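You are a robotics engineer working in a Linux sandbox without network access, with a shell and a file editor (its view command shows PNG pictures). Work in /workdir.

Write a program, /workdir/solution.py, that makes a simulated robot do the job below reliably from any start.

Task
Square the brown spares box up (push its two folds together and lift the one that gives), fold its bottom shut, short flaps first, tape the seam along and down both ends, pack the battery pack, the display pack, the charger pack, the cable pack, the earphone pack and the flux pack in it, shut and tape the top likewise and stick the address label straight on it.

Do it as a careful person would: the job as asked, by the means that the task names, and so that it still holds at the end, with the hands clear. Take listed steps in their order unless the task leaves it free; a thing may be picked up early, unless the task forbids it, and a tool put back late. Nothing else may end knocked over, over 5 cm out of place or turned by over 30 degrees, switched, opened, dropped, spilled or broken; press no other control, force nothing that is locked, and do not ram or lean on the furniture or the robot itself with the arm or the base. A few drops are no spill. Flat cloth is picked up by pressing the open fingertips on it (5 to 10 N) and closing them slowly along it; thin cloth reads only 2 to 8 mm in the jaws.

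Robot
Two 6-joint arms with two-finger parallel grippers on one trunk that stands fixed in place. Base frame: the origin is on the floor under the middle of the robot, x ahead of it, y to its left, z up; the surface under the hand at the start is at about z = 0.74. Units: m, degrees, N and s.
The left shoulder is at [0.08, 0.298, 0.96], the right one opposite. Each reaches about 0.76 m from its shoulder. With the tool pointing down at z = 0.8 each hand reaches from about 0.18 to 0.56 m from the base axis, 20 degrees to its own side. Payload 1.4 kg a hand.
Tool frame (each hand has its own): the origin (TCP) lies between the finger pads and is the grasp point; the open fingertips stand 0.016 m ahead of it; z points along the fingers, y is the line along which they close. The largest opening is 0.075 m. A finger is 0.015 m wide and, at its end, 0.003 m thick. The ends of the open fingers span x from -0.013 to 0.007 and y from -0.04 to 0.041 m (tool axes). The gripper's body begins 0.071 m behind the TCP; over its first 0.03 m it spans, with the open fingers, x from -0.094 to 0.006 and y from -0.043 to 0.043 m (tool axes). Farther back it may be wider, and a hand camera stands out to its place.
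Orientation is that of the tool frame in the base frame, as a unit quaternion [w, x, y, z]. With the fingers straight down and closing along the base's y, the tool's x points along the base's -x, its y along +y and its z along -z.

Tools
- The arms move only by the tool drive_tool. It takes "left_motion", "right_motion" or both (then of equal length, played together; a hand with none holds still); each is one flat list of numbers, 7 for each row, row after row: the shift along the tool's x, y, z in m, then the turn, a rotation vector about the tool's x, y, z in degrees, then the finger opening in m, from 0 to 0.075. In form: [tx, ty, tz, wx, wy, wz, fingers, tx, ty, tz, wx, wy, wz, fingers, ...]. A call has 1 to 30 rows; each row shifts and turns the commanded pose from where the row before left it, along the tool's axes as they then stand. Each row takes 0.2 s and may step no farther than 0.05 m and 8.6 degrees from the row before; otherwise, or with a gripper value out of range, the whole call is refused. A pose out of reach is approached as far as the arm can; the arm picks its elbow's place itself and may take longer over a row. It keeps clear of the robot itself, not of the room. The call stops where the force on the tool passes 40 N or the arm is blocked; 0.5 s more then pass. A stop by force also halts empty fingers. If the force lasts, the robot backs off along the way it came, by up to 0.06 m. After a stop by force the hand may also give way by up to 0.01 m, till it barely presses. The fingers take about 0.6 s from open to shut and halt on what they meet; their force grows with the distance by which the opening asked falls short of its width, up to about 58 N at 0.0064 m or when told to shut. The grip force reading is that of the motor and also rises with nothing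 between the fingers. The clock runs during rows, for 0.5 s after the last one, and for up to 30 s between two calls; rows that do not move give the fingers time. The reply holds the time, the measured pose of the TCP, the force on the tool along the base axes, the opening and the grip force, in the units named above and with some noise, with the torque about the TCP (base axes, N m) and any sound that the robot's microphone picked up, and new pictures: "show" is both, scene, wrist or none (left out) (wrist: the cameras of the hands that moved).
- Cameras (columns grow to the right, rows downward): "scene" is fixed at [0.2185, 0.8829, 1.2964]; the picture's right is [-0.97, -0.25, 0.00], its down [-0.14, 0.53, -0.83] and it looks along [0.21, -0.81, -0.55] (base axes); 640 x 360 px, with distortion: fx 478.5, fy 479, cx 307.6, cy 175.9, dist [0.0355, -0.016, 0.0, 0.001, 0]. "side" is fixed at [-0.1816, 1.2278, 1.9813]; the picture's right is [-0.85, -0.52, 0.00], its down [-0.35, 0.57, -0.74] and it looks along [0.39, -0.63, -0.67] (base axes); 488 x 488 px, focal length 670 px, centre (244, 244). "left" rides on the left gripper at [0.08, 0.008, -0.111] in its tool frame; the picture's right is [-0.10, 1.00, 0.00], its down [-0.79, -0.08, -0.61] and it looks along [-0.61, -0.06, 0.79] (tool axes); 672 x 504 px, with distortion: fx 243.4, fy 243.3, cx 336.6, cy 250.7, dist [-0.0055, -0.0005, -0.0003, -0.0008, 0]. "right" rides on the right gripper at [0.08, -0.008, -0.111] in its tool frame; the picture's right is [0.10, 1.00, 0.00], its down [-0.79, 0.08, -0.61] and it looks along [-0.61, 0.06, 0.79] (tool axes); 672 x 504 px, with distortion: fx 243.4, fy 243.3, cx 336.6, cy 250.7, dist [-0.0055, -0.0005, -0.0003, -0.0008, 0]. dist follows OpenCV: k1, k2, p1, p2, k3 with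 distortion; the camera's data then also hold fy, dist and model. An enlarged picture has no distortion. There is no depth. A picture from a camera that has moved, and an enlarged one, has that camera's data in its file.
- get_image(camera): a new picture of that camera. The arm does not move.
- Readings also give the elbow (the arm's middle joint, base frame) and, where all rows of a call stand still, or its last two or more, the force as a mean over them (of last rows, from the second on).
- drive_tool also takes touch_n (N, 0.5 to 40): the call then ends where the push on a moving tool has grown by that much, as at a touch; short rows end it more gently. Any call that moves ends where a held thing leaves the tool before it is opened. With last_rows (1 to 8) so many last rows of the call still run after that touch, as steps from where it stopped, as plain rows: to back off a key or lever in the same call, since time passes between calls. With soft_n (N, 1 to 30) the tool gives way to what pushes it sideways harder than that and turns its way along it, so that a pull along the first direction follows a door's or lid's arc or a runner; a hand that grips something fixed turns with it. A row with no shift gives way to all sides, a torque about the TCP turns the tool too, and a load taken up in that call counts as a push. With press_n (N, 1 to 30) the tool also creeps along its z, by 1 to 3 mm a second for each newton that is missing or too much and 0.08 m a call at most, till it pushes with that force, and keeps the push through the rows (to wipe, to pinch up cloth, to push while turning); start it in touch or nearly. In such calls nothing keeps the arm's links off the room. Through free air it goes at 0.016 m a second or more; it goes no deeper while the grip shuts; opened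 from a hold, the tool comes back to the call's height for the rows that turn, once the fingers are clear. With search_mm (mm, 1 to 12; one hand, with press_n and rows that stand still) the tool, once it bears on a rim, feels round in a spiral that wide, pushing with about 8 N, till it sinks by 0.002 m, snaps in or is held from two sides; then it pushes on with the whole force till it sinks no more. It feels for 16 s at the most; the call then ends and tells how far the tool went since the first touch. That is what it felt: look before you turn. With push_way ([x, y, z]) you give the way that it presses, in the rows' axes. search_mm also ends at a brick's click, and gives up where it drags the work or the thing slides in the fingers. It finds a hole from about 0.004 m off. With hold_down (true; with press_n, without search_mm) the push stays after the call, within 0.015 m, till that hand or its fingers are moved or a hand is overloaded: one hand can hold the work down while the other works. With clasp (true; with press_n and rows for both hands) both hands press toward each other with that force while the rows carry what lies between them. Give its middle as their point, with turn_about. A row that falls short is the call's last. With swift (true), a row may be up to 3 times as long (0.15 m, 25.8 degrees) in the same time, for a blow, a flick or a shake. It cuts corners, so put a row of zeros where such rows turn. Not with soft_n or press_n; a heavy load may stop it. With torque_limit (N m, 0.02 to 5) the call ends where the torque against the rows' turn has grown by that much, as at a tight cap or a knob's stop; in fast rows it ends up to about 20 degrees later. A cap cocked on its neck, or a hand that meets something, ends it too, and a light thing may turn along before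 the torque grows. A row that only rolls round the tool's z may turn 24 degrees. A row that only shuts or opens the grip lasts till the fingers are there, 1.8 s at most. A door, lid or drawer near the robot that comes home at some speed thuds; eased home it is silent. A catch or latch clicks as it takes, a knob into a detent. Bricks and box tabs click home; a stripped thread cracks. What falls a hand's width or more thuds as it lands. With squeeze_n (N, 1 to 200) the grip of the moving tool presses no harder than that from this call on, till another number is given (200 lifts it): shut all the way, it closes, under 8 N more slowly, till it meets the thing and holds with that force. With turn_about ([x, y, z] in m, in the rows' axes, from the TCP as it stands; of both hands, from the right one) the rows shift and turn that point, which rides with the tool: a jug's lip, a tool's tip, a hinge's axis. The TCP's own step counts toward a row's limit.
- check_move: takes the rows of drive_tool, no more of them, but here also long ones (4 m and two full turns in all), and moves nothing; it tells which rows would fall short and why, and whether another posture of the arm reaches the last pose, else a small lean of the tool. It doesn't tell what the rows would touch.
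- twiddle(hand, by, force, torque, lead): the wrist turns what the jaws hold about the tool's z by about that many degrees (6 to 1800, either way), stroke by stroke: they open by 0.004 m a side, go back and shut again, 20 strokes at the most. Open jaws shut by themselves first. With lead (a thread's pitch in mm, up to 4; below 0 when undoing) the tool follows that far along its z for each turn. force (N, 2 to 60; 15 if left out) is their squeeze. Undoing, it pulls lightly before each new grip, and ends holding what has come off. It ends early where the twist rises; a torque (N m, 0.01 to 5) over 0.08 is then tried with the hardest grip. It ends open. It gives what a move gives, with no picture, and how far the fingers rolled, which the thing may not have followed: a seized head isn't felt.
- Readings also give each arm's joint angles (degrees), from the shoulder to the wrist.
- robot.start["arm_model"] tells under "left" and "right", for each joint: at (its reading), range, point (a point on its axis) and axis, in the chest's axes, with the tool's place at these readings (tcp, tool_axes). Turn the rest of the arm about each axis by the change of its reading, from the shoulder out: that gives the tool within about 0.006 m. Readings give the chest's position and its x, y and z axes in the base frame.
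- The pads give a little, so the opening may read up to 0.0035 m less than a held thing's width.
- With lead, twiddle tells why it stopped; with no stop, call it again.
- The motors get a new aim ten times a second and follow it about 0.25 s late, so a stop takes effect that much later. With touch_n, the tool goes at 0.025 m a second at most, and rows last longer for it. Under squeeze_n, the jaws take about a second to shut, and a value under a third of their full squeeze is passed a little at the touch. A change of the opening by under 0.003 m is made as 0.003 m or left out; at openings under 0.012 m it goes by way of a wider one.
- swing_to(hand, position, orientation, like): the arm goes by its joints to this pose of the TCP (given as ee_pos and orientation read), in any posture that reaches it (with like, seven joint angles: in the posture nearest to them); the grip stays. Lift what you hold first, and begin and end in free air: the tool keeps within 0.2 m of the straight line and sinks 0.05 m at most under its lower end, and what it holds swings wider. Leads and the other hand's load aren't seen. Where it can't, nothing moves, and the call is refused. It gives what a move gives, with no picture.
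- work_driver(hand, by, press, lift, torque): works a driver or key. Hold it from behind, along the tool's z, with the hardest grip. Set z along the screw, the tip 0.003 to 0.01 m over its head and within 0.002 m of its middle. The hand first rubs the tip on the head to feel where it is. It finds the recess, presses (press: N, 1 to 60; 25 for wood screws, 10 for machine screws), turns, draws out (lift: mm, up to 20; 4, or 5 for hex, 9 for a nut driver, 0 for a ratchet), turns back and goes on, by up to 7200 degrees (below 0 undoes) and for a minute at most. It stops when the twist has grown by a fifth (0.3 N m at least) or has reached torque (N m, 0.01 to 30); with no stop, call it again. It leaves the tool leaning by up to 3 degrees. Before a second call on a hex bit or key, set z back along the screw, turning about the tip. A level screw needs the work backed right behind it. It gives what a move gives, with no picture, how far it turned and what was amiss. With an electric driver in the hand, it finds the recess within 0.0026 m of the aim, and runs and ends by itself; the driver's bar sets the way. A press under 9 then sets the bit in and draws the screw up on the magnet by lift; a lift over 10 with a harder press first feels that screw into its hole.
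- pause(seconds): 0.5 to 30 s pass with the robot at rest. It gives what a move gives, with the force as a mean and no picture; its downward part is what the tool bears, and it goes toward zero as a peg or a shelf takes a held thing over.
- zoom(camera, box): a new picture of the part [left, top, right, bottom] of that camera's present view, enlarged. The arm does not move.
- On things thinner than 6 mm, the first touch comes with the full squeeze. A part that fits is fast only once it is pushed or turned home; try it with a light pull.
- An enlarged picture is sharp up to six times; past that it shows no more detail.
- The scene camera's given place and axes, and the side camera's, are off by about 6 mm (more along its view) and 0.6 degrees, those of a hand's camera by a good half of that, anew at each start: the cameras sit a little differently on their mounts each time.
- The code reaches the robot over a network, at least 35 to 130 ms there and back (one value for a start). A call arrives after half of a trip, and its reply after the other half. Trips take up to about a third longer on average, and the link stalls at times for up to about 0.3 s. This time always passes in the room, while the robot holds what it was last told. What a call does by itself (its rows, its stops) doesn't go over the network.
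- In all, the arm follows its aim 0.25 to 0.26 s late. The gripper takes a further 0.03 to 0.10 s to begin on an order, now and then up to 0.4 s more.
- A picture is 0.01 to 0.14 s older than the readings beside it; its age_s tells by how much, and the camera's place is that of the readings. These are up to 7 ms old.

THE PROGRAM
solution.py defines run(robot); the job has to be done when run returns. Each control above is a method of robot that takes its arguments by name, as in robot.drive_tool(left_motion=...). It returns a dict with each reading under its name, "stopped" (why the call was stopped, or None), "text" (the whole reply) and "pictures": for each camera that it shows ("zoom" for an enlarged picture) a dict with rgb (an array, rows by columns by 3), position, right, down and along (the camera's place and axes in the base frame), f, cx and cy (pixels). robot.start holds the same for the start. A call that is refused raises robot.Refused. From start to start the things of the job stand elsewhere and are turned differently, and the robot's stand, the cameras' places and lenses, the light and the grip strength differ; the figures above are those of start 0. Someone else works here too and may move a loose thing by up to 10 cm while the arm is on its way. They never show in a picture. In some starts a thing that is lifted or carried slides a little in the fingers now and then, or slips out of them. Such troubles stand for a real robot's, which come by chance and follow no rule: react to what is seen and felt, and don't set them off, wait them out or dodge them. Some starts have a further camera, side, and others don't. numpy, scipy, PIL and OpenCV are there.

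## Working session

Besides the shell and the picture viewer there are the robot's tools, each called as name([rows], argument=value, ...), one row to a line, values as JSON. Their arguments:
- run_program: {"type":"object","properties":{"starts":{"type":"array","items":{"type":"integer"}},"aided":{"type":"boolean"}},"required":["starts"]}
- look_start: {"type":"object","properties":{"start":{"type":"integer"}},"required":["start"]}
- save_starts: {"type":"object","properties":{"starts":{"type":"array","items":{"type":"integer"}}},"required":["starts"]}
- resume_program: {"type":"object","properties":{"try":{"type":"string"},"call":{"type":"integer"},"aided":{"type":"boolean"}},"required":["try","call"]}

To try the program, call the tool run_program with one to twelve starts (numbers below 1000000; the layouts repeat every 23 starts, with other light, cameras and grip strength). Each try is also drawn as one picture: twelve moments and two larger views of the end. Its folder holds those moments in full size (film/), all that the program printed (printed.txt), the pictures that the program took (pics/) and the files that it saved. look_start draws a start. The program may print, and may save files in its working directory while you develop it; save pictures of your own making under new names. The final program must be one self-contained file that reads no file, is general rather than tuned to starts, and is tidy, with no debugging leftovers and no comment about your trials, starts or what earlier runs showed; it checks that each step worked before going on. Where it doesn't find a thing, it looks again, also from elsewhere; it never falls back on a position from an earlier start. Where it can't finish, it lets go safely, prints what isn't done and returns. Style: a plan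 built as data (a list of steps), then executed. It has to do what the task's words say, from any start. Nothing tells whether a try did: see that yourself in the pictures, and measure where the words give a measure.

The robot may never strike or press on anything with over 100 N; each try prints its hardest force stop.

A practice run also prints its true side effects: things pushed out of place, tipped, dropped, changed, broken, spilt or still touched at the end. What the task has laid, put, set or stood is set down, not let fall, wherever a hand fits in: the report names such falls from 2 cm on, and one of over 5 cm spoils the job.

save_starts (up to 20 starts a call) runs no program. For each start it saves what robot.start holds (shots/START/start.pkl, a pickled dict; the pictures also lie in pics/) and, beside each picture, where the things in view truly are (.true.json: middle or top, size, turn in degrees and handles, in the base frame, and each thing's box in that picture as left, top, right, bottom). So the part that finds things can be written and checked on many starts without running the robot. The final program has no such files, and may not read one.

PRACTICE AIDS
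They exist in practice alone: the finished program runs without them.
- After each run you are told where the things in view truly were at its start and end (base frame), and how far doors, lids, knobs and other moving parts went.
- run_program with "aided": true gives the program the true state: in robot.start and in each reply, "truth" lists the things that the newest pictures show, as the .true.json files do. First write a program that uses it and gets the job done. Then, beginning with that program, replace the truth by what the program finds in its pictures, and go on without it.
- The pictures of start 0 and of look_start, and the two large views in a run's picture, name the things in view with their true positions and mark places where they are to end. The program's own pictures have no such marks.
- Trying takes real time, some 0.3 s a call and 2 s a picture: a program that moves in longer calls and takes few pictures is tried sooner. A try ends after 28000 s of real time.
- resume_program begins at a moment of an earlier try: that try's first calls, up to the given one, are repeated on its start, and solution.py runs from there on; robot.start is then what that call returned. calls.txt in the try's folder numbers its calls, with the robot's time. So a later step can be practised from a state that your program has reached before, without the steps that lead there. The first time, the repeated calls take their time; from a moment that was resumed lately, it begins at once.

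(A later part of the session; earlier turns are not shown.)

```bash
cd /workdir && ls && wc -l prog/*.py && cat st.sh lg.sh
```

```text
build.py
exp
lg.sh
mk.py
mk.sh
pics
prog
runs
shots
solution.py
src
st.sh
start0
tmp
   368 prog/a_arm.py
   374 prog/b_see.py
   133 prog/c_job.py
   163 prog/d_packs.py
   124 prog/dev.py
   296 prog/e_square.py
   138 prog/f_flaps.py
   147 prog/g_gun.py
   202 prog/h_tape.py
   118 prog/i_pack.py
   125 prog/j_label.py
    55 prog/z_plan.py
  2243 total
#!/bin/bash
# st.sh [run] : where each start of a run ended
r=$(printf %03d ${1:-$((10#$(ls runs | tail -1 | cut -c1-3)))})
for d in runs/${r}_*; do echo "${d#runs/} | $(grep '====' $d/log.txt | tail -1 | cut -c1-70) | $(grep 'TROUBLE\|Error' $d/log.txt | head -2 | cut -c1-80 | tr '\n' ' ') | R$(grep -c REACH $d/log.txt) leant$(grep -c 'leant' $d/log.txt) stop$(grep -c 'stopped' $d/log.txt) thud$(grep -c thud $d/log.txt)"; done
#!/bin/bash
# lg.sh [step] [run] : log of the last run from this step on
d=${2:+$(ls -d runs/$(printf %03d $2)_*)}; d=${d:-$(ls -d runs/$(ls runs | tail -1 | cut -c1-3)_*)}
for x in $d; do echo "## $x"; sed -n "/==== ${1:-0} /,\$p" $x/log.txt | grep -v "\] find " | cut -c1-${W:-190}; done
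```

```bash
cd /workdir && cat prog/h_tape.py
```

```text
# ---------------------------------------------------------------- taping

END, ROLLER_RADIUS, LEG = LENGTH / 2 + CARD, 0.012, 0.062


def press_down(job, goal, stages):
    """Presses the left hand on the box by stages of (height, force, opening), without letting it wander."""
    trim = np.zeros(3)
    for height, force, opening in stages:
        pressing = raised(goal, height)._replace(opening=opening, force=trim - force * Z)
        job.body.play({job.left: [pressing] * 2})
        trim = trim + 0.6 * job.left.force_for((goal.place - job.left.at()) * FLAT)
        rep('press', job.left)
    return pressing


def hold_seam(job):
    """Shuts both long flaps with the left hand's two fingers."""
    middle, u, _ = rim(job, 0.003)
    goal = Goal(middle - 0.02 * u, frame(u - Z, -u), 0.07)
    job.hover({job.left: goal})
    job.body.move({job.left: raised(goal, 0.04)}, 0.012)
    peek('low')
    return press_down(job, goal, [(0.03, 2, 0.07), (0.02, 7, 0.06), (0.01, 12, 0.05), (0, 16, 0.044), (0, 22, 0.044)])


def hold_beside(job):
    """Moves the left hand off the seam and holds the box down beside it."""
    (middle, u, v), body, left = rim(job, 0.003), job.body, job.left
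    goal, here = Goal(middle - 0.01 * u + 0.058 * v, frame(0.45 * u - Z - 0.55 * v, -u), 0), left.goal()
    body.move({left: here}, rows=2)
    body.move({left: raised(here, 0.015)})
    body.move({left: raised(goal, 0.015)})
    body.move({left: raised(goal, 0.002)}, rows=2)
    return press_down(job, goal, [(0, force, 0) for force in (3, 9, 18)])


class Roller:
    """Leads the gun's roller round the box, with a set force against it and learnt forces along and across the seam.

    A place is (along, up) from the middle of the seam. The side is 0 on the first end wall, 90 on top, 180 on the last.
    """

    def __init__(self, job):
        self.job, self.hold, self.side, self.lean = job, None, 0, 0
        self.middle, self.u, self.v = rim(job, 0.003)
        self.effort, self.bias, self.ripped, self.cut = np.zeros(2), np.zeros(3), False, False

    def goal(self, along, up, lean):
        x, y = sin(lean) * self.u - cos(lean) * Z, sin(lean) * Z + cos(lean) * self.u
        return gun_goal(self.job.grip, self.middle + along * self.u + up * Z, np.column_stack([x, y, cross(x, y)]), ROLLER)

    def at(self):
        return (self.job.right.at(self.goal(0, 0, 0).point) - self.middle) @ np.column_stack([self.u, Z])

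    def play(self, goals):
        """Moves the gun, and listens for the tape coming off its roll or parting."""
        job = self.job
        if self.cut or not holds_gun(job):
            raise Trouble('the tape has parted too soon' if self.cut else 'the tape gun has slipped')
        job.body.play({job.right: goals, job.left: [self.hold] * len(goals)})
        self.ripped, self.cut = self.ripped or job.body.heard('rip'), job.body.heard('snap')

    def check_feed(self):
        if not self.ripped:
            raise Trouble('the tape does not stick')
        self.ripped = False

    def leave(self):
        """Takes the gun off the box and above it."""
        along, up = self.at() + 0.022 * vec(cos(self.side), sin(self.side))
        for height in (up, max(up, 0.045)):
            self.job.body.move({self.job.right: self.goal(along, height, self.lean)}, rows=3)

    def glide(self, path, lean, pull):
        """Takes the roller round an edge without touching it, against the pull of the tape alone."""
        force = pull @ np.array([self.u, Z]) + self.bias
        self.play([self.goal(*place, lean)._replace(force=force) for place in path])
        log('glide', (self.at() * 1000).round(), (np.array(path[-1]) * 1000).round(), 'rip' * self.job.body.heard('rip'))

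    def land(self, along, up, side, lean):
        """Presses the tape on at one place."""
        for force in (2, 4, 6):
            self.step(along, up, side, lean, force, gain=0.3)

    def step(self, along, up, side, lean, force, free=False, gain=0.6):
        job, goal, self.side, self.lean = self.job, self.goal(along, up, lean), side, lean
        normal, ways = cos(side) * self.u + sin(side) * Z, np.array([cos(side) * Z - sin(side) * self.u, self.v])
        if not free:
            goal = shifted(goal, normal * np.clip((job.right.at(goal.point) - goal.place) @ normal, -0.012, 0.012))
        self.play([goal._replace(force=self.effort @ ways - force * normal)])
        miss = ways @ (goal.place - job.right.at(goal.point))
        log(f'side {side} lean {lean:.0f} at', (self.at() * 1000).round(), 'miss', (miss * 1000).round(), 'N', force, self.effort.round(1), 'rip' * job.body.heard('rip'))
        self.effort = np.clip(self.effort + gain * ways @ job.right.force_for(miss @ ways, goal.point), -5, 5)


def lay_first_leg(job, roller):
    """Sticks the tape's end on the first end wall and rolls up it. Tells where the roller runs on that wall."""
    wall = END + ROLLER_RADIUS
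    job.body.move({job.right: roller.goal(wall + 0.02, -LEG, 0)}, 0.015)
    check_grip(job); gunrep(roller)
    for gap in (0.016, 0.012, 0.008, 0.004):
        roller.step(wall + gap, -LEG, 0, 0, 0, free=True)
    roller.bias = roller.effort[0] * Z + roller.effort[1] * roller.v
    roller.land(wall - 0.006, -LEG, 0, 0)
    for up in np.arange(0.005 - LEG, -0.009, 0.005):
        roller.step(wall, up, 0, 0, 5.5)
    check_grip(job); gunrep(roller)
    roller.check_feed()
    return roller.at()[0]


def lay_seam(job, roller, wall):
    """Rolls round the first edge and along the seam. Tells how high the roller runs at its end."""
    roller.glide([(wall, -0.01), (wall, -0.002), (wall, 0.006), (wall, 0.014), (wall - 0.002, 0.02)], 0, vec(0, 0.4))
    roller.glide([(wall - 0.008, 0.022), (wall - 0.015, 0.021), (wall - 0.021, 0.019), (wall - 0.024, 0.016)], 0, vec(-0.4, 0))
    roller.effort[0] = 0.4
    roller.land(wall - 0.026, ROLLER_RADIUS, 90, 0)
    for k, along in enumerate(np.arange(wall - 0.034, 0.035, -0.008)):
        roller.step(along, ROLLER_RADIUS, 90, k / 2, 5.5)
    gunrep(roller)
    roller.hold = hold_beside(job)
    for k, along in enumerate(np.arange(0.028, -0.1, -0.01)):
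        if k % 6 == 0:
            check_grip(job); gunrep(roller)
        roller.step(along, ROLLER_RADIUS, 90, np.interp(along, (-0.092, 0.03), (61, 5)), 5.5)
    roller.check_feed()
    return roller.at()[1]


def lay_last_leg(job, roller, wall, top):
    """Goes round the last edge and down the wall, and tips the blade into the tape.

    The tape is pressed on high up, before the blade passes the edge, since loose tape would be cut there.
    """
    roller.step(wall + 0.028, top, 90, 61, 5)
    roller.bias = roller.effort[1] * roller.v
    roller.glide([(wall + inset, top + 0.002) for inset in (0.022, 0.014, 0.006, -0.002, -0.006)], 61, vec(-0.6, 0))
    roller.glide([(wall - gap, top - drop) for gap, drop in ((0.007, 0.005), (0.007, 0.012), (0.005, 0.018), (0.002, 0.023))], 61, vec(0, -0.4))
    roller.effort[0] = 0.4
    roller.land(wall, top - 0.026, 180, 61)
    gunrep(roller); zoom(roller.middle - 0.1 * roller.u, 0.1)
    for k, drop in enumerate(np.linspace(0.032, LEG + ROLLER_RADIUS, 8)):
        roller.step(wall, top - drop, 180, np.interp(k, (3, 7), (61, 55)), 5)
    check_grip(job); gunrep(roller)
    for lean in np.arange(50, 24, -4):
        roller.step(wall, top - LEG - ROLLER_RADIUS, 180, lean, 5)
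        if roller.cut:
            return
    raise Trouble('the tape is not cut')


def ready_gun(job):
    """Brings the gun before the first end wall. If it slides in the fingers on the way, it is taken anew."""
    body, right = job.body, job.right
    for _ in range(6):
        job.park(job.left)
        if not gun_in_reach(job, TAPING, locate_gun(job)):
            move_gun(job, job.berth)
        if take_gun(job, TAPING):
            roller = Roller(job)
            if (check_grip(job) and job.rise(right) and holds_gun(job)
                    and body.swing({right: right.solve(roller.goal(0.18, 0.06, 0))}, job.floor - 0.01)
                    and body.move({right: roller.goal(0.18, 0, 0)}) and check_grip(job)):
                return roller
            lay_gun(job, job.berth)
        locate_box(job)
    raise Trouble('the tape gun does not stay firm in the hand')


def lay_strip(job):
    """Lays one strip over the seam and both ends, and puts the gun down. Tells what went wrong, if anything."""
    body, left, roller, fault = job.body, job.left, ready_gun(job), None
    roller.hold = hold_seam(job)
    try:
        wall = lay_first_leg(job, roller)
        lay_last_leg(job, roller, wall - 2 * (END + ROLLER_RADIUS), lay_seam(job, roller, wall))
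    except Trouble as trouble:
        fault = trouble
        log('FAULT', trouble)
    roller.leave()
    gunrep(roller); zoom(roller.middle - 0.1 * roller.u, 0.1)
    body.move({left: left.goal()}, rows=2)
    body.move({left: raised(left.goal(), 0.04)})
    job.park(left)
    lay_gun(job, job.berth)
    return fault


def tape(job):
    """Tapes the seam, and again if the strip was not whole or the flaps have come up."""
    ajar, shut = job.flaps, vec(90, 90, 90, 90, *job.flaps[4:])
    for _ in range(3):
        fault, job.flaps = lay_strip(job), shut
        locate_box(job, (job.middle, ajar))
        if not fault and job.flaps is shut:
            job.floor = job.middle + HALF + 0.03
            return
        shove(job, *FOR_TAPE)
    raise fault or Trouble('the tape does not hold the flaps')
```

```bash
cd /workdir && cat prog/a_arm.py
```

```text
"""Sets up the brown spares box, packs it, tapes it shut and labels it.

The job is the list PLAN at the end of this file. All places are measured with the two hand
cameras, by fitting the outlines of known shapes. Units are metres, degrees and newtons.
"""
from collections import namedtuple
from functools import partial
from itertools import product

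import cv2
import numpy as np
from scipy.spatial.transform import Rotation

# ---------------------------------------------------------------- geometry

X, Y, Z = np.eye(3)
FLAT = X + Y
TABLE = 0.74


class Trouble(Exception):
    """A step did not work."""


def vec(*numbers):
    return np.array(numbers, float)


def norm(v):
    return float(np.linalg.norm(v))


def unit(v):
    return np.asarray(v, float) / norm(v)


def cross(a, b):
    return vec(a[1] * b[2] - a[2] * b[1], a[2] * b[0] - a[0] * b[2], a[0] * b[1] - a[1] * b[0])


def sin(angle):
    return np.sin(np.radians(angle))


def cos(angle):
    return np.cos(np.radians(angle))


def atan(y, x):
    return np.degrees(np.arctan2(y, x))


def wrap(angle, period=360):
    return (angle + period / 2) % period - period / 2


def heading(yaw):
    return vec(cos(yaw), sin(yaw), 0)


def yaw_of(v):
    return atan(v[1], v[0])


def level(point, z):
    return vec(point[0], point[1], z)


def rotation(turn):
    turn = np.radians(turn)
    return cv2.Rodrigues(turn)[0] if turn.ndim == 1 else Rotation.from_rotvec(turn).as_matrix()


def turn_of(matrix):
    return np.degrees(Rotation.from_matrix(matrix).as_rotvec())


def frame(z, x):
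    """The orientation with this z axis whose x axis is nearest to x."""
    z = unit(z)
    x = unit(x - z * (x @ z))
    return np.column_stack([x, cross(z, x), z])


# ---------------------------------------------------------------- the arms

LOW = vec(-148, -88, 2, -88, 2, -118)
HIGH = vec(173, 118, 175, 88, 178, 118)
REST = vec(0, 0, 90, 0, 90, 0)
LINKS = np.array([(0.02, 0, 0), (0, 0, 0.264), (0.245, 0, 0.06), (0.074, 0, 0), (0, 0, 0), (0.1663, 0, -0.044)])
FRICTION = vec(0.24, 0.95, 0.76, 1.06, 1.0, 0.71)
STIFFNESS = np.radians(vec(80, 80, 80, 10, 10, 10))
# How far off the joints' zeros, the camera's turn and shift, and the shoulder's turn and shift may be.
DOUBT = vec(0.6, 0.6, 0.7, 2.5, 2.5, 3, 0.4, 0.4, 0.3, 0.004, 0.0025, 0.005, 0.5, 0.7, 0.1, 0.008, 0.005, 0.004)
TIP = vec(0, 0, 0.016)
OPEN = 0.075
HULL = np.array([TIP, (0.105, 0, -0.11), (-0.094, 0.045, -0.06), (-0.094, -0.045, -0.06), (0, 0.06, -0.06), (0, -0.06, -0.06)])
CLEAR, LOW_CLEAR = 0.955, 0.855
DECK = vec(-1, -0.435, 0), vec(0.165, 0.435, 0.865)
HOUSING = np.array([*product((0.08, 0.105), (-0.018, 0.018), (-0.138, -0.108)), *product((-0.094, 0.007), (-0.043, 0.043), (-0.087, -0.06))])

Goal = namedtuple('Goal', 'place axes opening force point', defaults=(None, None, TIP))
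Goal.__doc__ = 'Where a point of the tool is to be, with the tool axes, the opening and the force that it exerts.'


class Arm:
    """One arm: its kinematics, its calibration and what it was last told."""

    def __init__(self, name, side):
        self.name, self.side = name, side
        self.shoulder = vec(0.06, 0.3 * side, 0.96)
        self.errors, self.doubt, self.stand = np.zeros(len(DOUBT)), np.diag(DOUBT), np.eye(3)
        self.reading = self.sent = self.wanted = None
        self.opening = self.width = OPEN
        self.load, self.bulk, self.adrift, self.cast = None, HULL, True, np.zeros(3)

    def ideal(self):
        return Arm(self.name, self.side)

    def correct(self, change, doubt):
        self.errors, self.doubt = self.errors + change, doubt
        self.stand, self.shoulder = rotation(self.errors[12:15]), self.shoulder + change[15:]

    def chain(self, angles):
        """The joints' places and axes, the TCP and the tool axes."""
        s = -self.side
        place, axes, points, lines = self.shoulder, self.stand, [], []
        for axis, angle, link in zip((s * Z, Y, Y, Y, -s * Z, s * X), (angles - REST).T, LINKS):
            points.append(place)
            lines.append(axes @ axis)
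            axes = axes @ rotation(np.multiply.outer(angle, axis))
            place = place + axes @ link
        return points, lines, place, axes @ np.column_stack([-Z, Y, X])

    def forward(self, angles, point=TIP):
        place, axes = self.chain(angles)[2:]
        return place + axes @ point, axes

    def inverse(self, place, axes, point=TIP):
        """Joint angles, and the least margin to a limit (below zero: out of reach)."""
        s = -self.side
        axes = self.stand.T @ axes
        wrist = (place - self.shoulder) @ self.stand - axes @ (point + vec(0.044, 0, 0.1663))
        out = unit(wrist * FLAT)
        across, z = cross(Z, out), axes[:, 2]
        pitch, yaw = atan(-z[2], z @ out), np.degrees(np.arcsin(np.clip(z @ across, -1, 1)))
        r, h = wrist @ out - 0.02 - 0.074 * cos(pitch), wrist[2] + 0.074 * sin(pitch)
        upper, fore = 0.264, np.hypot(0.245, 0.06)
        spare = upper + fore - 0.005 - np.hypot(r, h)
        span = np.clip(np.hypot(r, h), 0.03, upper + fore - 0.004)
        lift = 90 - atan(h, r) - np.degrees(np.arccos((upper ** 2 + span ** 2 - fore ** 2) / (2 * upper * span)))
        elbow = 180 + atan(0.06, 0.245) - np.degrees(np.arccos((upper ** 2 + fore ** 2 - span ** 2) / (2 * upper * fore)))
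        up = cross(out * cos(pitch) - Z * sin(pitch), across)
        roll = atan(-axes[:, 0] @ cross(z, up), -axes[:, 0] @ up)
        angles = vec(s * yaw_of(out), lift, elbow, wrap(pitch - lift - elbow + 90), 90 - s * yaw, s * roll)
        read = angles - self.errors[:6]
        return angles, min((read - LOW).min(), (HIGH - read).min(), spare * 1000)

    def solve(self, goal):
        return self.inverse(goal.place, goal.axes, goal.point)[0]

    def margin(self, goal, wall=-1.0):
        """The degrees to a joint's limit or the millimetres to spare from the robot's trunk and the wall, whichever are fewest."""
        angles, margin = self.inverse(goal.place, goal.axes, goal.point)
        joints, _, place, axes = self.chain(angles)
        links = np.linspace(joints[2:5], [*joints[3:5], place + axes @ vec(-0.044, 0, -0.1)], 5).reshape(-1, 3)
        housing = place + HOUSING @ axes.T
        gaps = [np.linalg.norm(housing - joints[1], axis=1) - 0.07]
        for points, radius in ((links, 0.05), (housing, 0.012)):
            deck, pole = np.maximum(DECK[0] - points, points - DECK[1]).max(1), np.hypot(*points.T[:2]) - 0.09
            gaps += [deck - radius, pole - radius, points[:, 1] - wall - radius]
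        return min(margin, 1000 * np.concatenate(gaps).min())

    def lean(self, place, z, x, margin=8):
        """Tool axes near z and x, leant as little as lets the arm reach the place: outward, or back if it is near."""
        out, choices = (place - self.shoulder) * FLAT, []
        for k, way in product(np.arange(0, 1.0, 0.04), (unit(out), -X)[:1 + (norm(out) < 0.45)]):
            axes = frame(unit(z) + k * way, x)
            choices.append((self.margin(Goal(place, axes)) - k, axes))
            if choices[-1][0] + k >= margin:
                return axes
        return max(choices, key=lambda choice: choice[0])[1]

    def jacobian(self, angles, point):
        points, lines, place, axes = self.chain(angles)
        return np.cross(lines, place + axes @ point - points)

    def force_for(self, shift, point=TIP):
        """The force that would move this point of the tool by that much against the soft joints."""
        lever = self.jacobian(self.wanted, point)
        return np.linalg.solve(np.radians(lever.T / STIFFNESS @ lever), shift)

    @property
    def angles(self):
        return self.reading + self.errors[:6]

    @property
    def axes(self):
        return self.forward(self.angles)[1]

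    def at(self, point=TIP):
        return self.forward(self.angles, point)[0]

    def goal(self, point=TIP):
        return Goal(*self.forward(self.wanted, point), self.opening, None, point)

    def hull(self, angles):
        place, axes = self.chain(angles)[2:]
        return place[..., None, :] + self.bulk @ np.swapaxes(axes, -1, -2)

    def arc(self, start, end, rows, floor):
        """Joint angles from start to end, with the shoulder raised where the hand would sink below the floor."""
        path, (first, last) = np.linspace(start, end, rows + 1), self.hull(np.array([start, end]))[..., 2].min(1)
        for k, row in enumerate(path):
            while self.hull(row)[:, 2].min() < min(floor, first + 0.02 * k, last + 0.02 * (rows - k)) - 0.002 and row[1] > -60:
                row[1] -= 0.5
        return [*path[1:], end]


class Body:
    """Both arms, driven in joint angles with allowance for friction, load and the wanted force."""

    def __init__(self, robot):
        self.robot = robot
        self.left, self.right = self.arms = Arm('left', 1), Arm('right', -1)
        self.reply = None
        self.take(robot.start)
        self.settle()

    def take(self, reply):
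        self.reply = reply
        for arm in self.arms:
            w, *xyz = reply[arm.name + '_orientation']
            posed = arm.ideal().inverse(vec(*reply[arm.name + '_ee_pos']), Rotation.from_quat(xyz + [w]).as_matrix(), 0 * TIP)[0]
            joints = np.delete(vec(*reply[arm.name + '_joint angles']), 2)
            arm.reading = joints + np.clip(posed - joints, -0.3, 0.3) / 2
            arm.width = reply[arm.name + '_grip_width']

    def settle(self):
        """After a stop the robot's command is the measured pose."""
        for arm in self.arms:
            arm.sent, arm.wanted, arm.adrift = arm.reading, arm.angles, True

    def call(self, control, **arguments):
        reply = getattr(self.robot, control)(**arguments)
        if 'left_ee_pos' in reply:
            self.take(reply)
        return reply

    def heard(self, sound):
        return any(line.startswith('heard') and sound in line for line in self.reply['text'].split('\n'))

    def pause(self, seconds):
        self.call('pause', seconds=seconds)

    def anchor(self, arm):
        """Sends the command once as a pose, so that the rows that follow count from a known one."""
        place, axes = arm.ideal().chain(arm.sent)[2:]
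        *xyz, w = Rotation.from_matrix(axes).as_quat().tolist()
        try:
            self.call('swing_to', hand=arm.name, position=place.tolist(), orientation=[w] + xyz,
                      like=np.insert(arm.sent, 2, 0).tolist())
            arm.adrift = False
        except self.robot.Refused:
            pass

    def send(self, plans, **options):
        """Plays lists of (motor angles, opening), one for each arm. False if the robot stopped."""
        rows, stops = {arm: [] for arm in plans}, {arm: [arm.sent] for arm in plans}
        for stage in zip(*plans.values()):
            parts = 1
            for arm, (angles, _) in zip(plans, stage):
                (p, a), (q, b) = arm.chain(stops[arm][-1])[2:], arm.chain(angles)[2:]
                parts = max(parts, int(norm(q - p) / 0.043) + 1, int(norm(turn_of(a.T @ b)) / 7.6) + 1)
            for arm, (angles, opening) in zip(plans, stage):
                for step in np.linspace(stops[arm][-1], angles, parts + 1)[1:]:
                    (p, a), (q, b) = arm.chain(stops[arm][-1])[2:], arm.chain(step)[2:]
                    rows[arm].append([*(a.T @ (q - p)), *turn_of(a.T @ b), opening])
                    stops[arm].append(step)
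        count = len(next(iter(rows.values())))
        for first in range(0, count, 30):
            last = min(first + 30, count)
            for arm in plans:
                options[arm.name + '_motion'] = np.ravel(rows[arm][first:last]).tolist()
                arm.sent, arm.opening = stops[arm][last], rows[arm][last - 1][6]
            if self.call('drive_tool', **options)['stopped']:
                self.settle()
                return False
        return True

    def drive(self, paths):
        """Plays lists of (true joint angles, goal or None), one for each arm."""
        plans = {}
        for arm, path in paths.items():
            at, lead, opening, plans[arm] = arm.angles, np.zeros(6), arm.opening, []
            for angles, goal in path:
                moving = np.abs(angles - at) > 0.08
                lead, at = np.where(moving, FRICTION * np.sign(angles - at), lead), np.where(moving, angles, at)
                motors = angles + lead - arm.errors[:6]
                if arm.load:
                    motors += arm.jacobian(angles, arm.load[1]) @ (arm.load[0] * Z) / STIFFNESS
                if goal and goal.force is not None:
                    motors += arm.jacobian(angles, goal.point) @ goal.force / STIFFNESS
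                if goal and goal.opening is not None:
                    opening = float(np.clip(goal.opening, 0, OPEN))
                plans[arm].append((np.clip(motors, LOW + 0.3, HIGH - 0.3), opening))
            arm.wanted = path[-1][0]
        return self.send(plans)

    def play(self, paths):
        """Plays lists of goals, one row for each goal."""
        return self.drive({arm: [(arm.solve(goal), goal) for goal in path] for arm, path in paths.items()})

    def move(self, goals, step=0.03, rows=1):
        """Goes straight to the goals."""
        starts = {arm: arm.goal(goal.point) for arm, goal in goals.items()}
        turns = {arm: turn_of(starts[arm].axes.T @ goal.axes) for arm, goal in goals.items()}
        for arm, goal in goals.items():
            rows = max(rows, int(norm(goal.place - starts[arm].place) / step) + 1, int(norm(turns[arm]) / 7) + 1)
        return self.play({arm: [goal._replace(place=starts[arm].place * (1 - k) + goal.place * k,
                                              axes=starts[arm].axes @ rotation(turns[arm] * k))
                                for k in np.linspace(0, 1, rows + 1)[1:]] for arm, goal in goals.items()})

    def reach(self, arm, goal, step=0.012):
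        """Goes straight to the goal and makes up for what friction leaves. Tells how far off the hand stays."""
        aim = goal.place
        for _ in range(3):
            going = self.move({arm: goal._replace(place=aim)}, step, 2)
            miss = arm.at(goal.point) - goal.place
            if not going or not 0.0025 < norm(miss) < 0.014:
                break
            aim = aim - 0.5 * miss
        return norm(miss)

    def swing(self, targets, floor=CLEAR):
        """Goes by the joints to these angles, keeping the hands above the floor between the ends."""
        rows = max(int(np.abs(angles - arm.wanted).max() / 6) + 2 for arm, angles in targets.items())
        return self.drive({arm: [(row, None) for row in arm.arc(arm.wanted, angles, rows, floor)] for arm, angles in targets.items()})

    def rise(self, *arms, height=CLEAR + 0.01):
        """Lifts the hands straight up, out of everything on the table."""
        paths = {}
        for arm in arms:
            place, axes = arm.forward(arm.wanted)
            if arm.hull(arm.wanted)[:, 2].min() < height - 0.012:
                places = np.linspace(place, level(place, max(height, place[2] + 0.01)), 8)[1:]
                paths[arm] = [Goal(p, arm.lean(p, axes[:, 2], axes[:, 0], 2)) for p in places]
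        done = not paths or self.play(paths)
        for arm in arms:
            if done and arm.adrift:
                self.anchor(arm)
        return done

    def hover(self, goals, height=CLEAR + 0.01):
        """Brings the hands over their goals, clear of everything on the table."""
        self.rise(*goals, height=height)
        targets = {}
        for arm, goal in goals.items():
            over = level(goal.place + goal.axes @ (TIP - goal.point), max(height, goal.place[2]))
            targets[arm] = arm.inverse(over, arm.lean(over, goal.axes[:, 2], goal.axes[:, 0]))[0]
            if goal.opening is not None:
                arm.opening = goal.opening
        return self.swing(targets, height - 0.01)

    def grip(self, arm, opening, **options):
        return self.send({arm: [(arm.sent, float(np.clip(opening, 0, OPEN)))] * 2}, **options)
```

```bash
cd /workdir && cat prog/dev.py prog/z_plan.py build.py
```

```text
# ======== development only
import pickle, json, base64, zlib, traceback, time
np.set_printoptions(suppress=True, precision=4, linewidth=220)
DEV = dict(n=0, T={}, job=None)
def fmt(a):
    if isinstance(a, (float, np.floating)): return f'{a:.4g}'
    if isinstance(a, (tuple, list)): return '(' + ' '.join(map(fmt, a)) + ')'
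    if isinstance(a, np.ndarray): return '[' + ' '.join(fmt(x) for x in a) + ']'
    return str(a)
def log(*a):
    with open('log.txt', 'a') as f: f.write(f"[{DEV['n']}] " + ' '.join(map(fmt, a)) + '\n')
def note(r):
    for t in r.get('truth') or []: DEV['T'][t['name'].replace('brown spares ', '')] = dict(t, n=DEV['n'])
def state(fresh=4):
    T = {k: v for k, v in DEV['T'].items() if v['n'] > DEV['n'] - fresh}; t = T.get('box', {})
    N = {k.replace('back', 'kack'): v['now'] for k, v in T.items() if 'now' in v}
    th = [v if 'kack' not in k else round(180 - v, 1) for k, v in N.items() if 'wall' in k]
    c = ''
    if t and t['tilt'] > 80:
        o = [vec(*T[k]['centre']) for k in ('box left wall', 'box back wall', 'box right wall') if k in T]; f = vec(*t['centre']); v = cross(Z, heading(t['yaw']))
        if o and th: s = np.sign((o[0] - f) @ v); c = f + 0.077 * v * s + 0.075 * cos(th[0]) * heading(t['yaw'])
    return f"T: c={fmt(c)} front={t.get('centre')} yaw={t.get('yaw')} tilt={t.get('tilt')} th={th[:1]} " + ' '.join(f"{''.join(w[0] for w in k.split()[1:3]).upper()}={v:.0f}" for k, v in sorted(N.items()) if 'flap' in k and abs(v) > 2)
def peek(tag='', cams=('scene', 'side')):
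    if not DEV['T']: return
    b = DEV['job'].body
    for c in cams:
        if c in DEV['cams']: b.call('get_image', camera=c)
    log(tag, state(len(cams)))
def rep(tag, *arms):
    for a in arms or DEV['job'].arms:
        log(tag, a.name[0], 'tip', a.at().round(3), 'e', ((a.at() - a.goal().place) * 1000).round(), 'F', DEV['job'].body.reply[a.name + '_force'], 'g', a.width)
def zoom(p, half=0.15, cam='scene'):
    P = DEV['cams'].get(cam)
    if P is None: return
    hh, w = (360, 640) if cam == 'scene' else (488, 488)
    d = np.array(p) - P['position']; z = d @ P['along']; u = P['cx'] + P['f'] * (d @ P['right']) / z; v = P['cy'] + P['f'] * (d @ P['down']) / z
    a = min(max(P['f'] * half / z, w / 12), w / 2 - 1); b = a * hh / w; u = np.clip(u, a, w - a); v = np.clip(v, b, hh - b)
    DEV['job'].body.call('zoom', camera=cam, box=[int(u - a), int(v - b), int(u + a), int(v + b)])
_call = Body.call
def call(self, control, **a):
    DEV['n'] += 1; r = _call(self, control, **a); note(r)
    if control != 'zoom':
        ex = [l for l in r['text'].split('\n') if not l.startswith(('left', 'right', 'chest', 'clock', 'taken', 'stops so far', 'heard: rip'))]
        ex = [l for l in ex if not (l.startswith('hardest') and l in DEV.setdefault('seen', set()))]; DEV.setdefault('seen', set()).update(ex)
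        if ex: log('TEXT', ex)
    for c, P in (r.get('pictures') or {}).items():
        P = dict(P, cam=a.get('camera', c), zoom=control == 'zoom', n=DEV['n'], truth=r.get('truth'), arms={m.name: {k: v for k, v in m.__dict__.items()} for m in self.arms})
        P['jpg'] = cv2.imencode('.png', P.pop('rgb'), [cv2.IMWRITE_PNG_COMPRESSION, 1])[1]
        with open('shots.pkl', 'ab') as f: pickle.dump(P, f)
    return r
Body.call = call
_play = Body.play
def play(self, paths):
    for arm, path in paths.items():
        m = [arm.margin(g) for g in path]
        if min(m) < -0.5: log('REACH', arm.name, traceback.extract_stack()[-3].name, traceback.extract_stack()[-2].name, int(np.argmin(m)), len(m), round(min(m)), arm.solve(path[int(np.argmin(m))]).round())
    return _play(self, paths)
Body.play = play
def plain(x):
    if isinstance(x, Arm): return ('ARM', x.name)
    if isinstance(x, tuple) and hasattr(x, '_fields'): return ('NT', type(x).__name__, [plain(y) for y in x])
    if isinstance(x, dict): return {k: plain(v) for k, v in x.items()}
    if isinstance(x, list): return [plain(v) for v in x]
    if hasattr(x, '__dict__') and type(x).__name__ in globals(): return ('OBJ', type(x).__name__, plain(x.__dict__))
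    return x
def rich(x, job):
    if isinstance(x, tuple) and x and isinstance(x[0], str):
        if x[0] == 'ARM': return getattr(job, x[1])
        if x[0] == 'NT': return globals()[x[1]](*[rich(y, job) for y in x[2]])
        if x[0] == 'OBJ': o = object.__new__(globals()[x[1]]); o.__dict__.update(rich(x[2], job)); return o
    if isinstance(x, dict): return {k: rich(v, job) for k, v in x.items()}
    if isinstance(x, list): return [rich(v, job) for v in x]
    return x
def checkpoint(job, k):
    S = dict(k=k, n=DEV['n'], T=DEV['T'], cams=DEV['cams'], arms=[a.__dict__ for a in job.arms], reply={k: v for k, v in job.body.reply.items() if k not in ('pictures', 'truth', 'arm_model')},
             job=plain({k: v for k, v in job.__dict__.items() if k not in ('body', 'left', 'right', 'arms', 'stock', 'survey')}))
    with open('state.txt', 'a') as f: f.write(f"{k} {DEV['n']} {base64.b64encode(zlib.compress(pickle.dumps(S))).decode()}\n")
_Job = Job.__init__
def init(job, robot):
    S = RESUME and pickle.loads(zlib.decompress(base64.b64decode(RESUME)))
    if S: robot.start.update(S['reply'])
    _Job(job, robot); DEV['job'] = job; DEV['first'] = 0
    if S:
        for a, d in zip(job.arms, S['arms']): a.__dict__.update(d)
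        job.__dict__.update(rich(S['job'], job)); DEV.update(n=S['n'], T=S['T'], cams=S['cams'], first=S['k'])
    else:
        DEV['cams'] = {c: {k: v for k, v in P.items() if k != 'rgb'} for c, P in robot.start['pictures'].items() if c in ('scene', 'side')}; note(robot.start)
Job.__init__ = init
def watched(k, name, step):
    def go(job, *a):
        if k < DEV['first'] or k >= LAST: return
        checkpoint(job, k); log(f'==== {k} {name}  clock', job.body.reply['clock']); t = time.process_time()
        try: out = step(job, *a)
        except Trouble as e: log('TROUBLE', e); peek(); raise
        except Exception as e: log(traceback.format_exc()[-700:]); raise Trouble('CRASH ' + repr(e))
        log('done', state(), 'cpu', time.process_time() - t)
        if k + 1 == min(LAST, len(PLAN)): checkpoint(job, k + 1)
        return out
    return go
PLAN[:] = [(s[0], watched(k, s[0], s[1]), *s[2:]) for k, s in enumerate(PLAN)]
_run = run
def run(robot):
    try: _run(robot)
    except Trouble as e: print('TROUBLE', e)
def gunrep(r):
    if not DEV['T']: return
    job = DEV['job']; job.body.call('get_image', camera='side' if 'side' in DEV['cams'] else 'scene'); t = DEV['T']['red tape gun']
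    if t['n'] < DEV['n']: job.body.call('get_image', camera='right'); t = DEV['T']['red tape gun']
    A, o = in_hand(job.grip); B = np.column_stack([r.u, r.v, Z]); bx = DEV['T']['box']
    w = heading(bx['yaw'] + 90); shift = level(vec(*bx['centre']) + 0.077 * w * np.sign((r.middle - bx['centre']) @ w) - r.middle, 0)
    e = [((vec(*p) - shift - job.right.at(o + A @ q)) @ B * 1000).round() for p, q in ((t['centre'], vec(0, 0, 0.029)), (t['handles'][0], vec(-0.094, -0.018, 0.029)))]
    log('GUN', 'centre', e[0], 'handle', e[1], 'roller~', (e[0] + 1.5 * (e[0] - e[1])).round(), 'box shift', (shift @ B * 1000).round()[:2], bx['yaw'], bx['tilt'], DEV['n'] - bx['n'])
def packrep(job):
    if not DEV['T']: return
    m, u, v = rim(job); job.look({job.left: patch(-0.05, 0.05, -0.05, 0.05, 0) + level(m, 0.77)}, floor=1.0)
    for name in PACKS:
        t = DEV['T'].get(name + ' pack')
        if t and name not in job.packs: log('  IN', name, ((vec(*t['centre']) - level(m, 0.744)) @ np.column_stack([u, v, Z]) * 1000).round(), 'yaw', wrap(t['yaw'] - job.box[2], 180), 'tilt', t['tilt'], 'age', DEV['n'] - t['n'])
def labrep(tag):
    if not DEV['T']: return
    job = DEV['job']; zoom(job.right.at() if tag in ('shut', 'after') else rim(job)[0] + 0.02 * Z, 0.12); t = DEV['T']['address label']; m, u, v = rim(job, 0.003)
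    log('LAB', tag, ((vec(*t['centre']) - m) @ np.column_stack([u, v, Z]) * 1000).round(), 'yaw', wrap(t['yaw'] + 90 - job.box[2], 180), 'tilt', t['tilt'], 'age', DEV['n'] - t['n'], 'F', job.body.reply['right_force'])


PLAN = [
    ('find the box', calibrate),
    ('find the other things', survey),
    ('move the packs out of the way', make_room),
    ('square the box up', square_up),
    ('stand it bottom up', stand_up),
    ('fold the short bottom flaps', fold_short_flaps),
    ('lay the tape gun ready', turn_gun),
    ('turn the box for taping', shove, *FOR_TAPE),
    ('fold the long bottom flaps', fold_long_flaps),
    ('tape the bottom', tape),
    ('turn the box over', turn_over),
    ('stand it for packing', set_for_packing),
    ('pack the battery pack', put_in, 'battery', 0.063, 1, 0.004),
    ('pack the display pack', put_in, 'display', -0.004, 1, 0),
    ('pack the charger pack', put_in, 'charger', -0.004, -1, 0),
    ('pack the cable pack', put_in, 'cable', -0.004, 1, 0.024),
    ('pack the earphone pack', put_in, 'earphone', 0.063, -1, 0.004),
    ('pack the flux pack', put_in, 'flux', -0.004, -1, 0.036),
    ('turn the box for its short flaps', shove, *CROSSWISE),
    ('fold the short top flaps', fold_short_flaps),
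    ('turn the box for taping', shove, *FOR_TAPE),
    ('fold the long top flaps', fold_long_flaps),
    ('tape the top', tape),
    ('turn the box for the label', shove, *CROSSWISE),
    ('put the tape gun back', return_gun),
    ('stick the label on', stick_label),
    ('smooth the label down', smooth_label),
]


def give_up(job):
    """Sets down whatever is held and takes both hands clear."""
    if job.grip:
        lay_gun(job, job.berth)
    if job.carried:
        set_down(job, *job.carried)
    for arm in job.arms:
        job.body.grip(arm, OPEN, squeeze_n=200)
    job.park(*job.arms)


def run(robot):
    job = Job(robot)
    for number, (name, step, *arguments) in enumerate(PLAN):
        try:
            step(job, *arguments)
        except (Trouble, robot.Refused) as trouble:
            print(f'Could not {name}: {trouble}.')
            print('Not done: ' + '; '.join(entry[0] for entry in PLAN[number:]) + '.')
            give_up(job)
            return
    print('The box is packed, taped and labelled.')
#!/usr/bin/env python3
"""build.py [-r RUN START STEP] [-l LAST] [extra.py]"""
import sys,glob
a=sys.argv[1:]; res=None; last=999; extra=''
while a:
    if a[0]=='-r':
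        d=f'runs/{int(a[1]):03d}_start{a[2]}'; k,n,res=[l.split() for l in open(d+'/state.txt') if l.split()[0]==a[3]][-1]; print('try',d[5:],'call',n); a=a[4:]
    elif a[0]=='-l': last=int(a[1]); a=a[2:]
    else: extra+=open(a[0]).read(); a=a[1:]
src=''.join(open(f).read() for f in sorted(glob.glob('prog/?_*.py')))
open('solution.py','w').write(src+extra+f'\nRESUME={res!r}\nLAST={last}\n'+open('prog/dev.py').read())
compile(open('solution.py').read(),'solution.py','exec')
```

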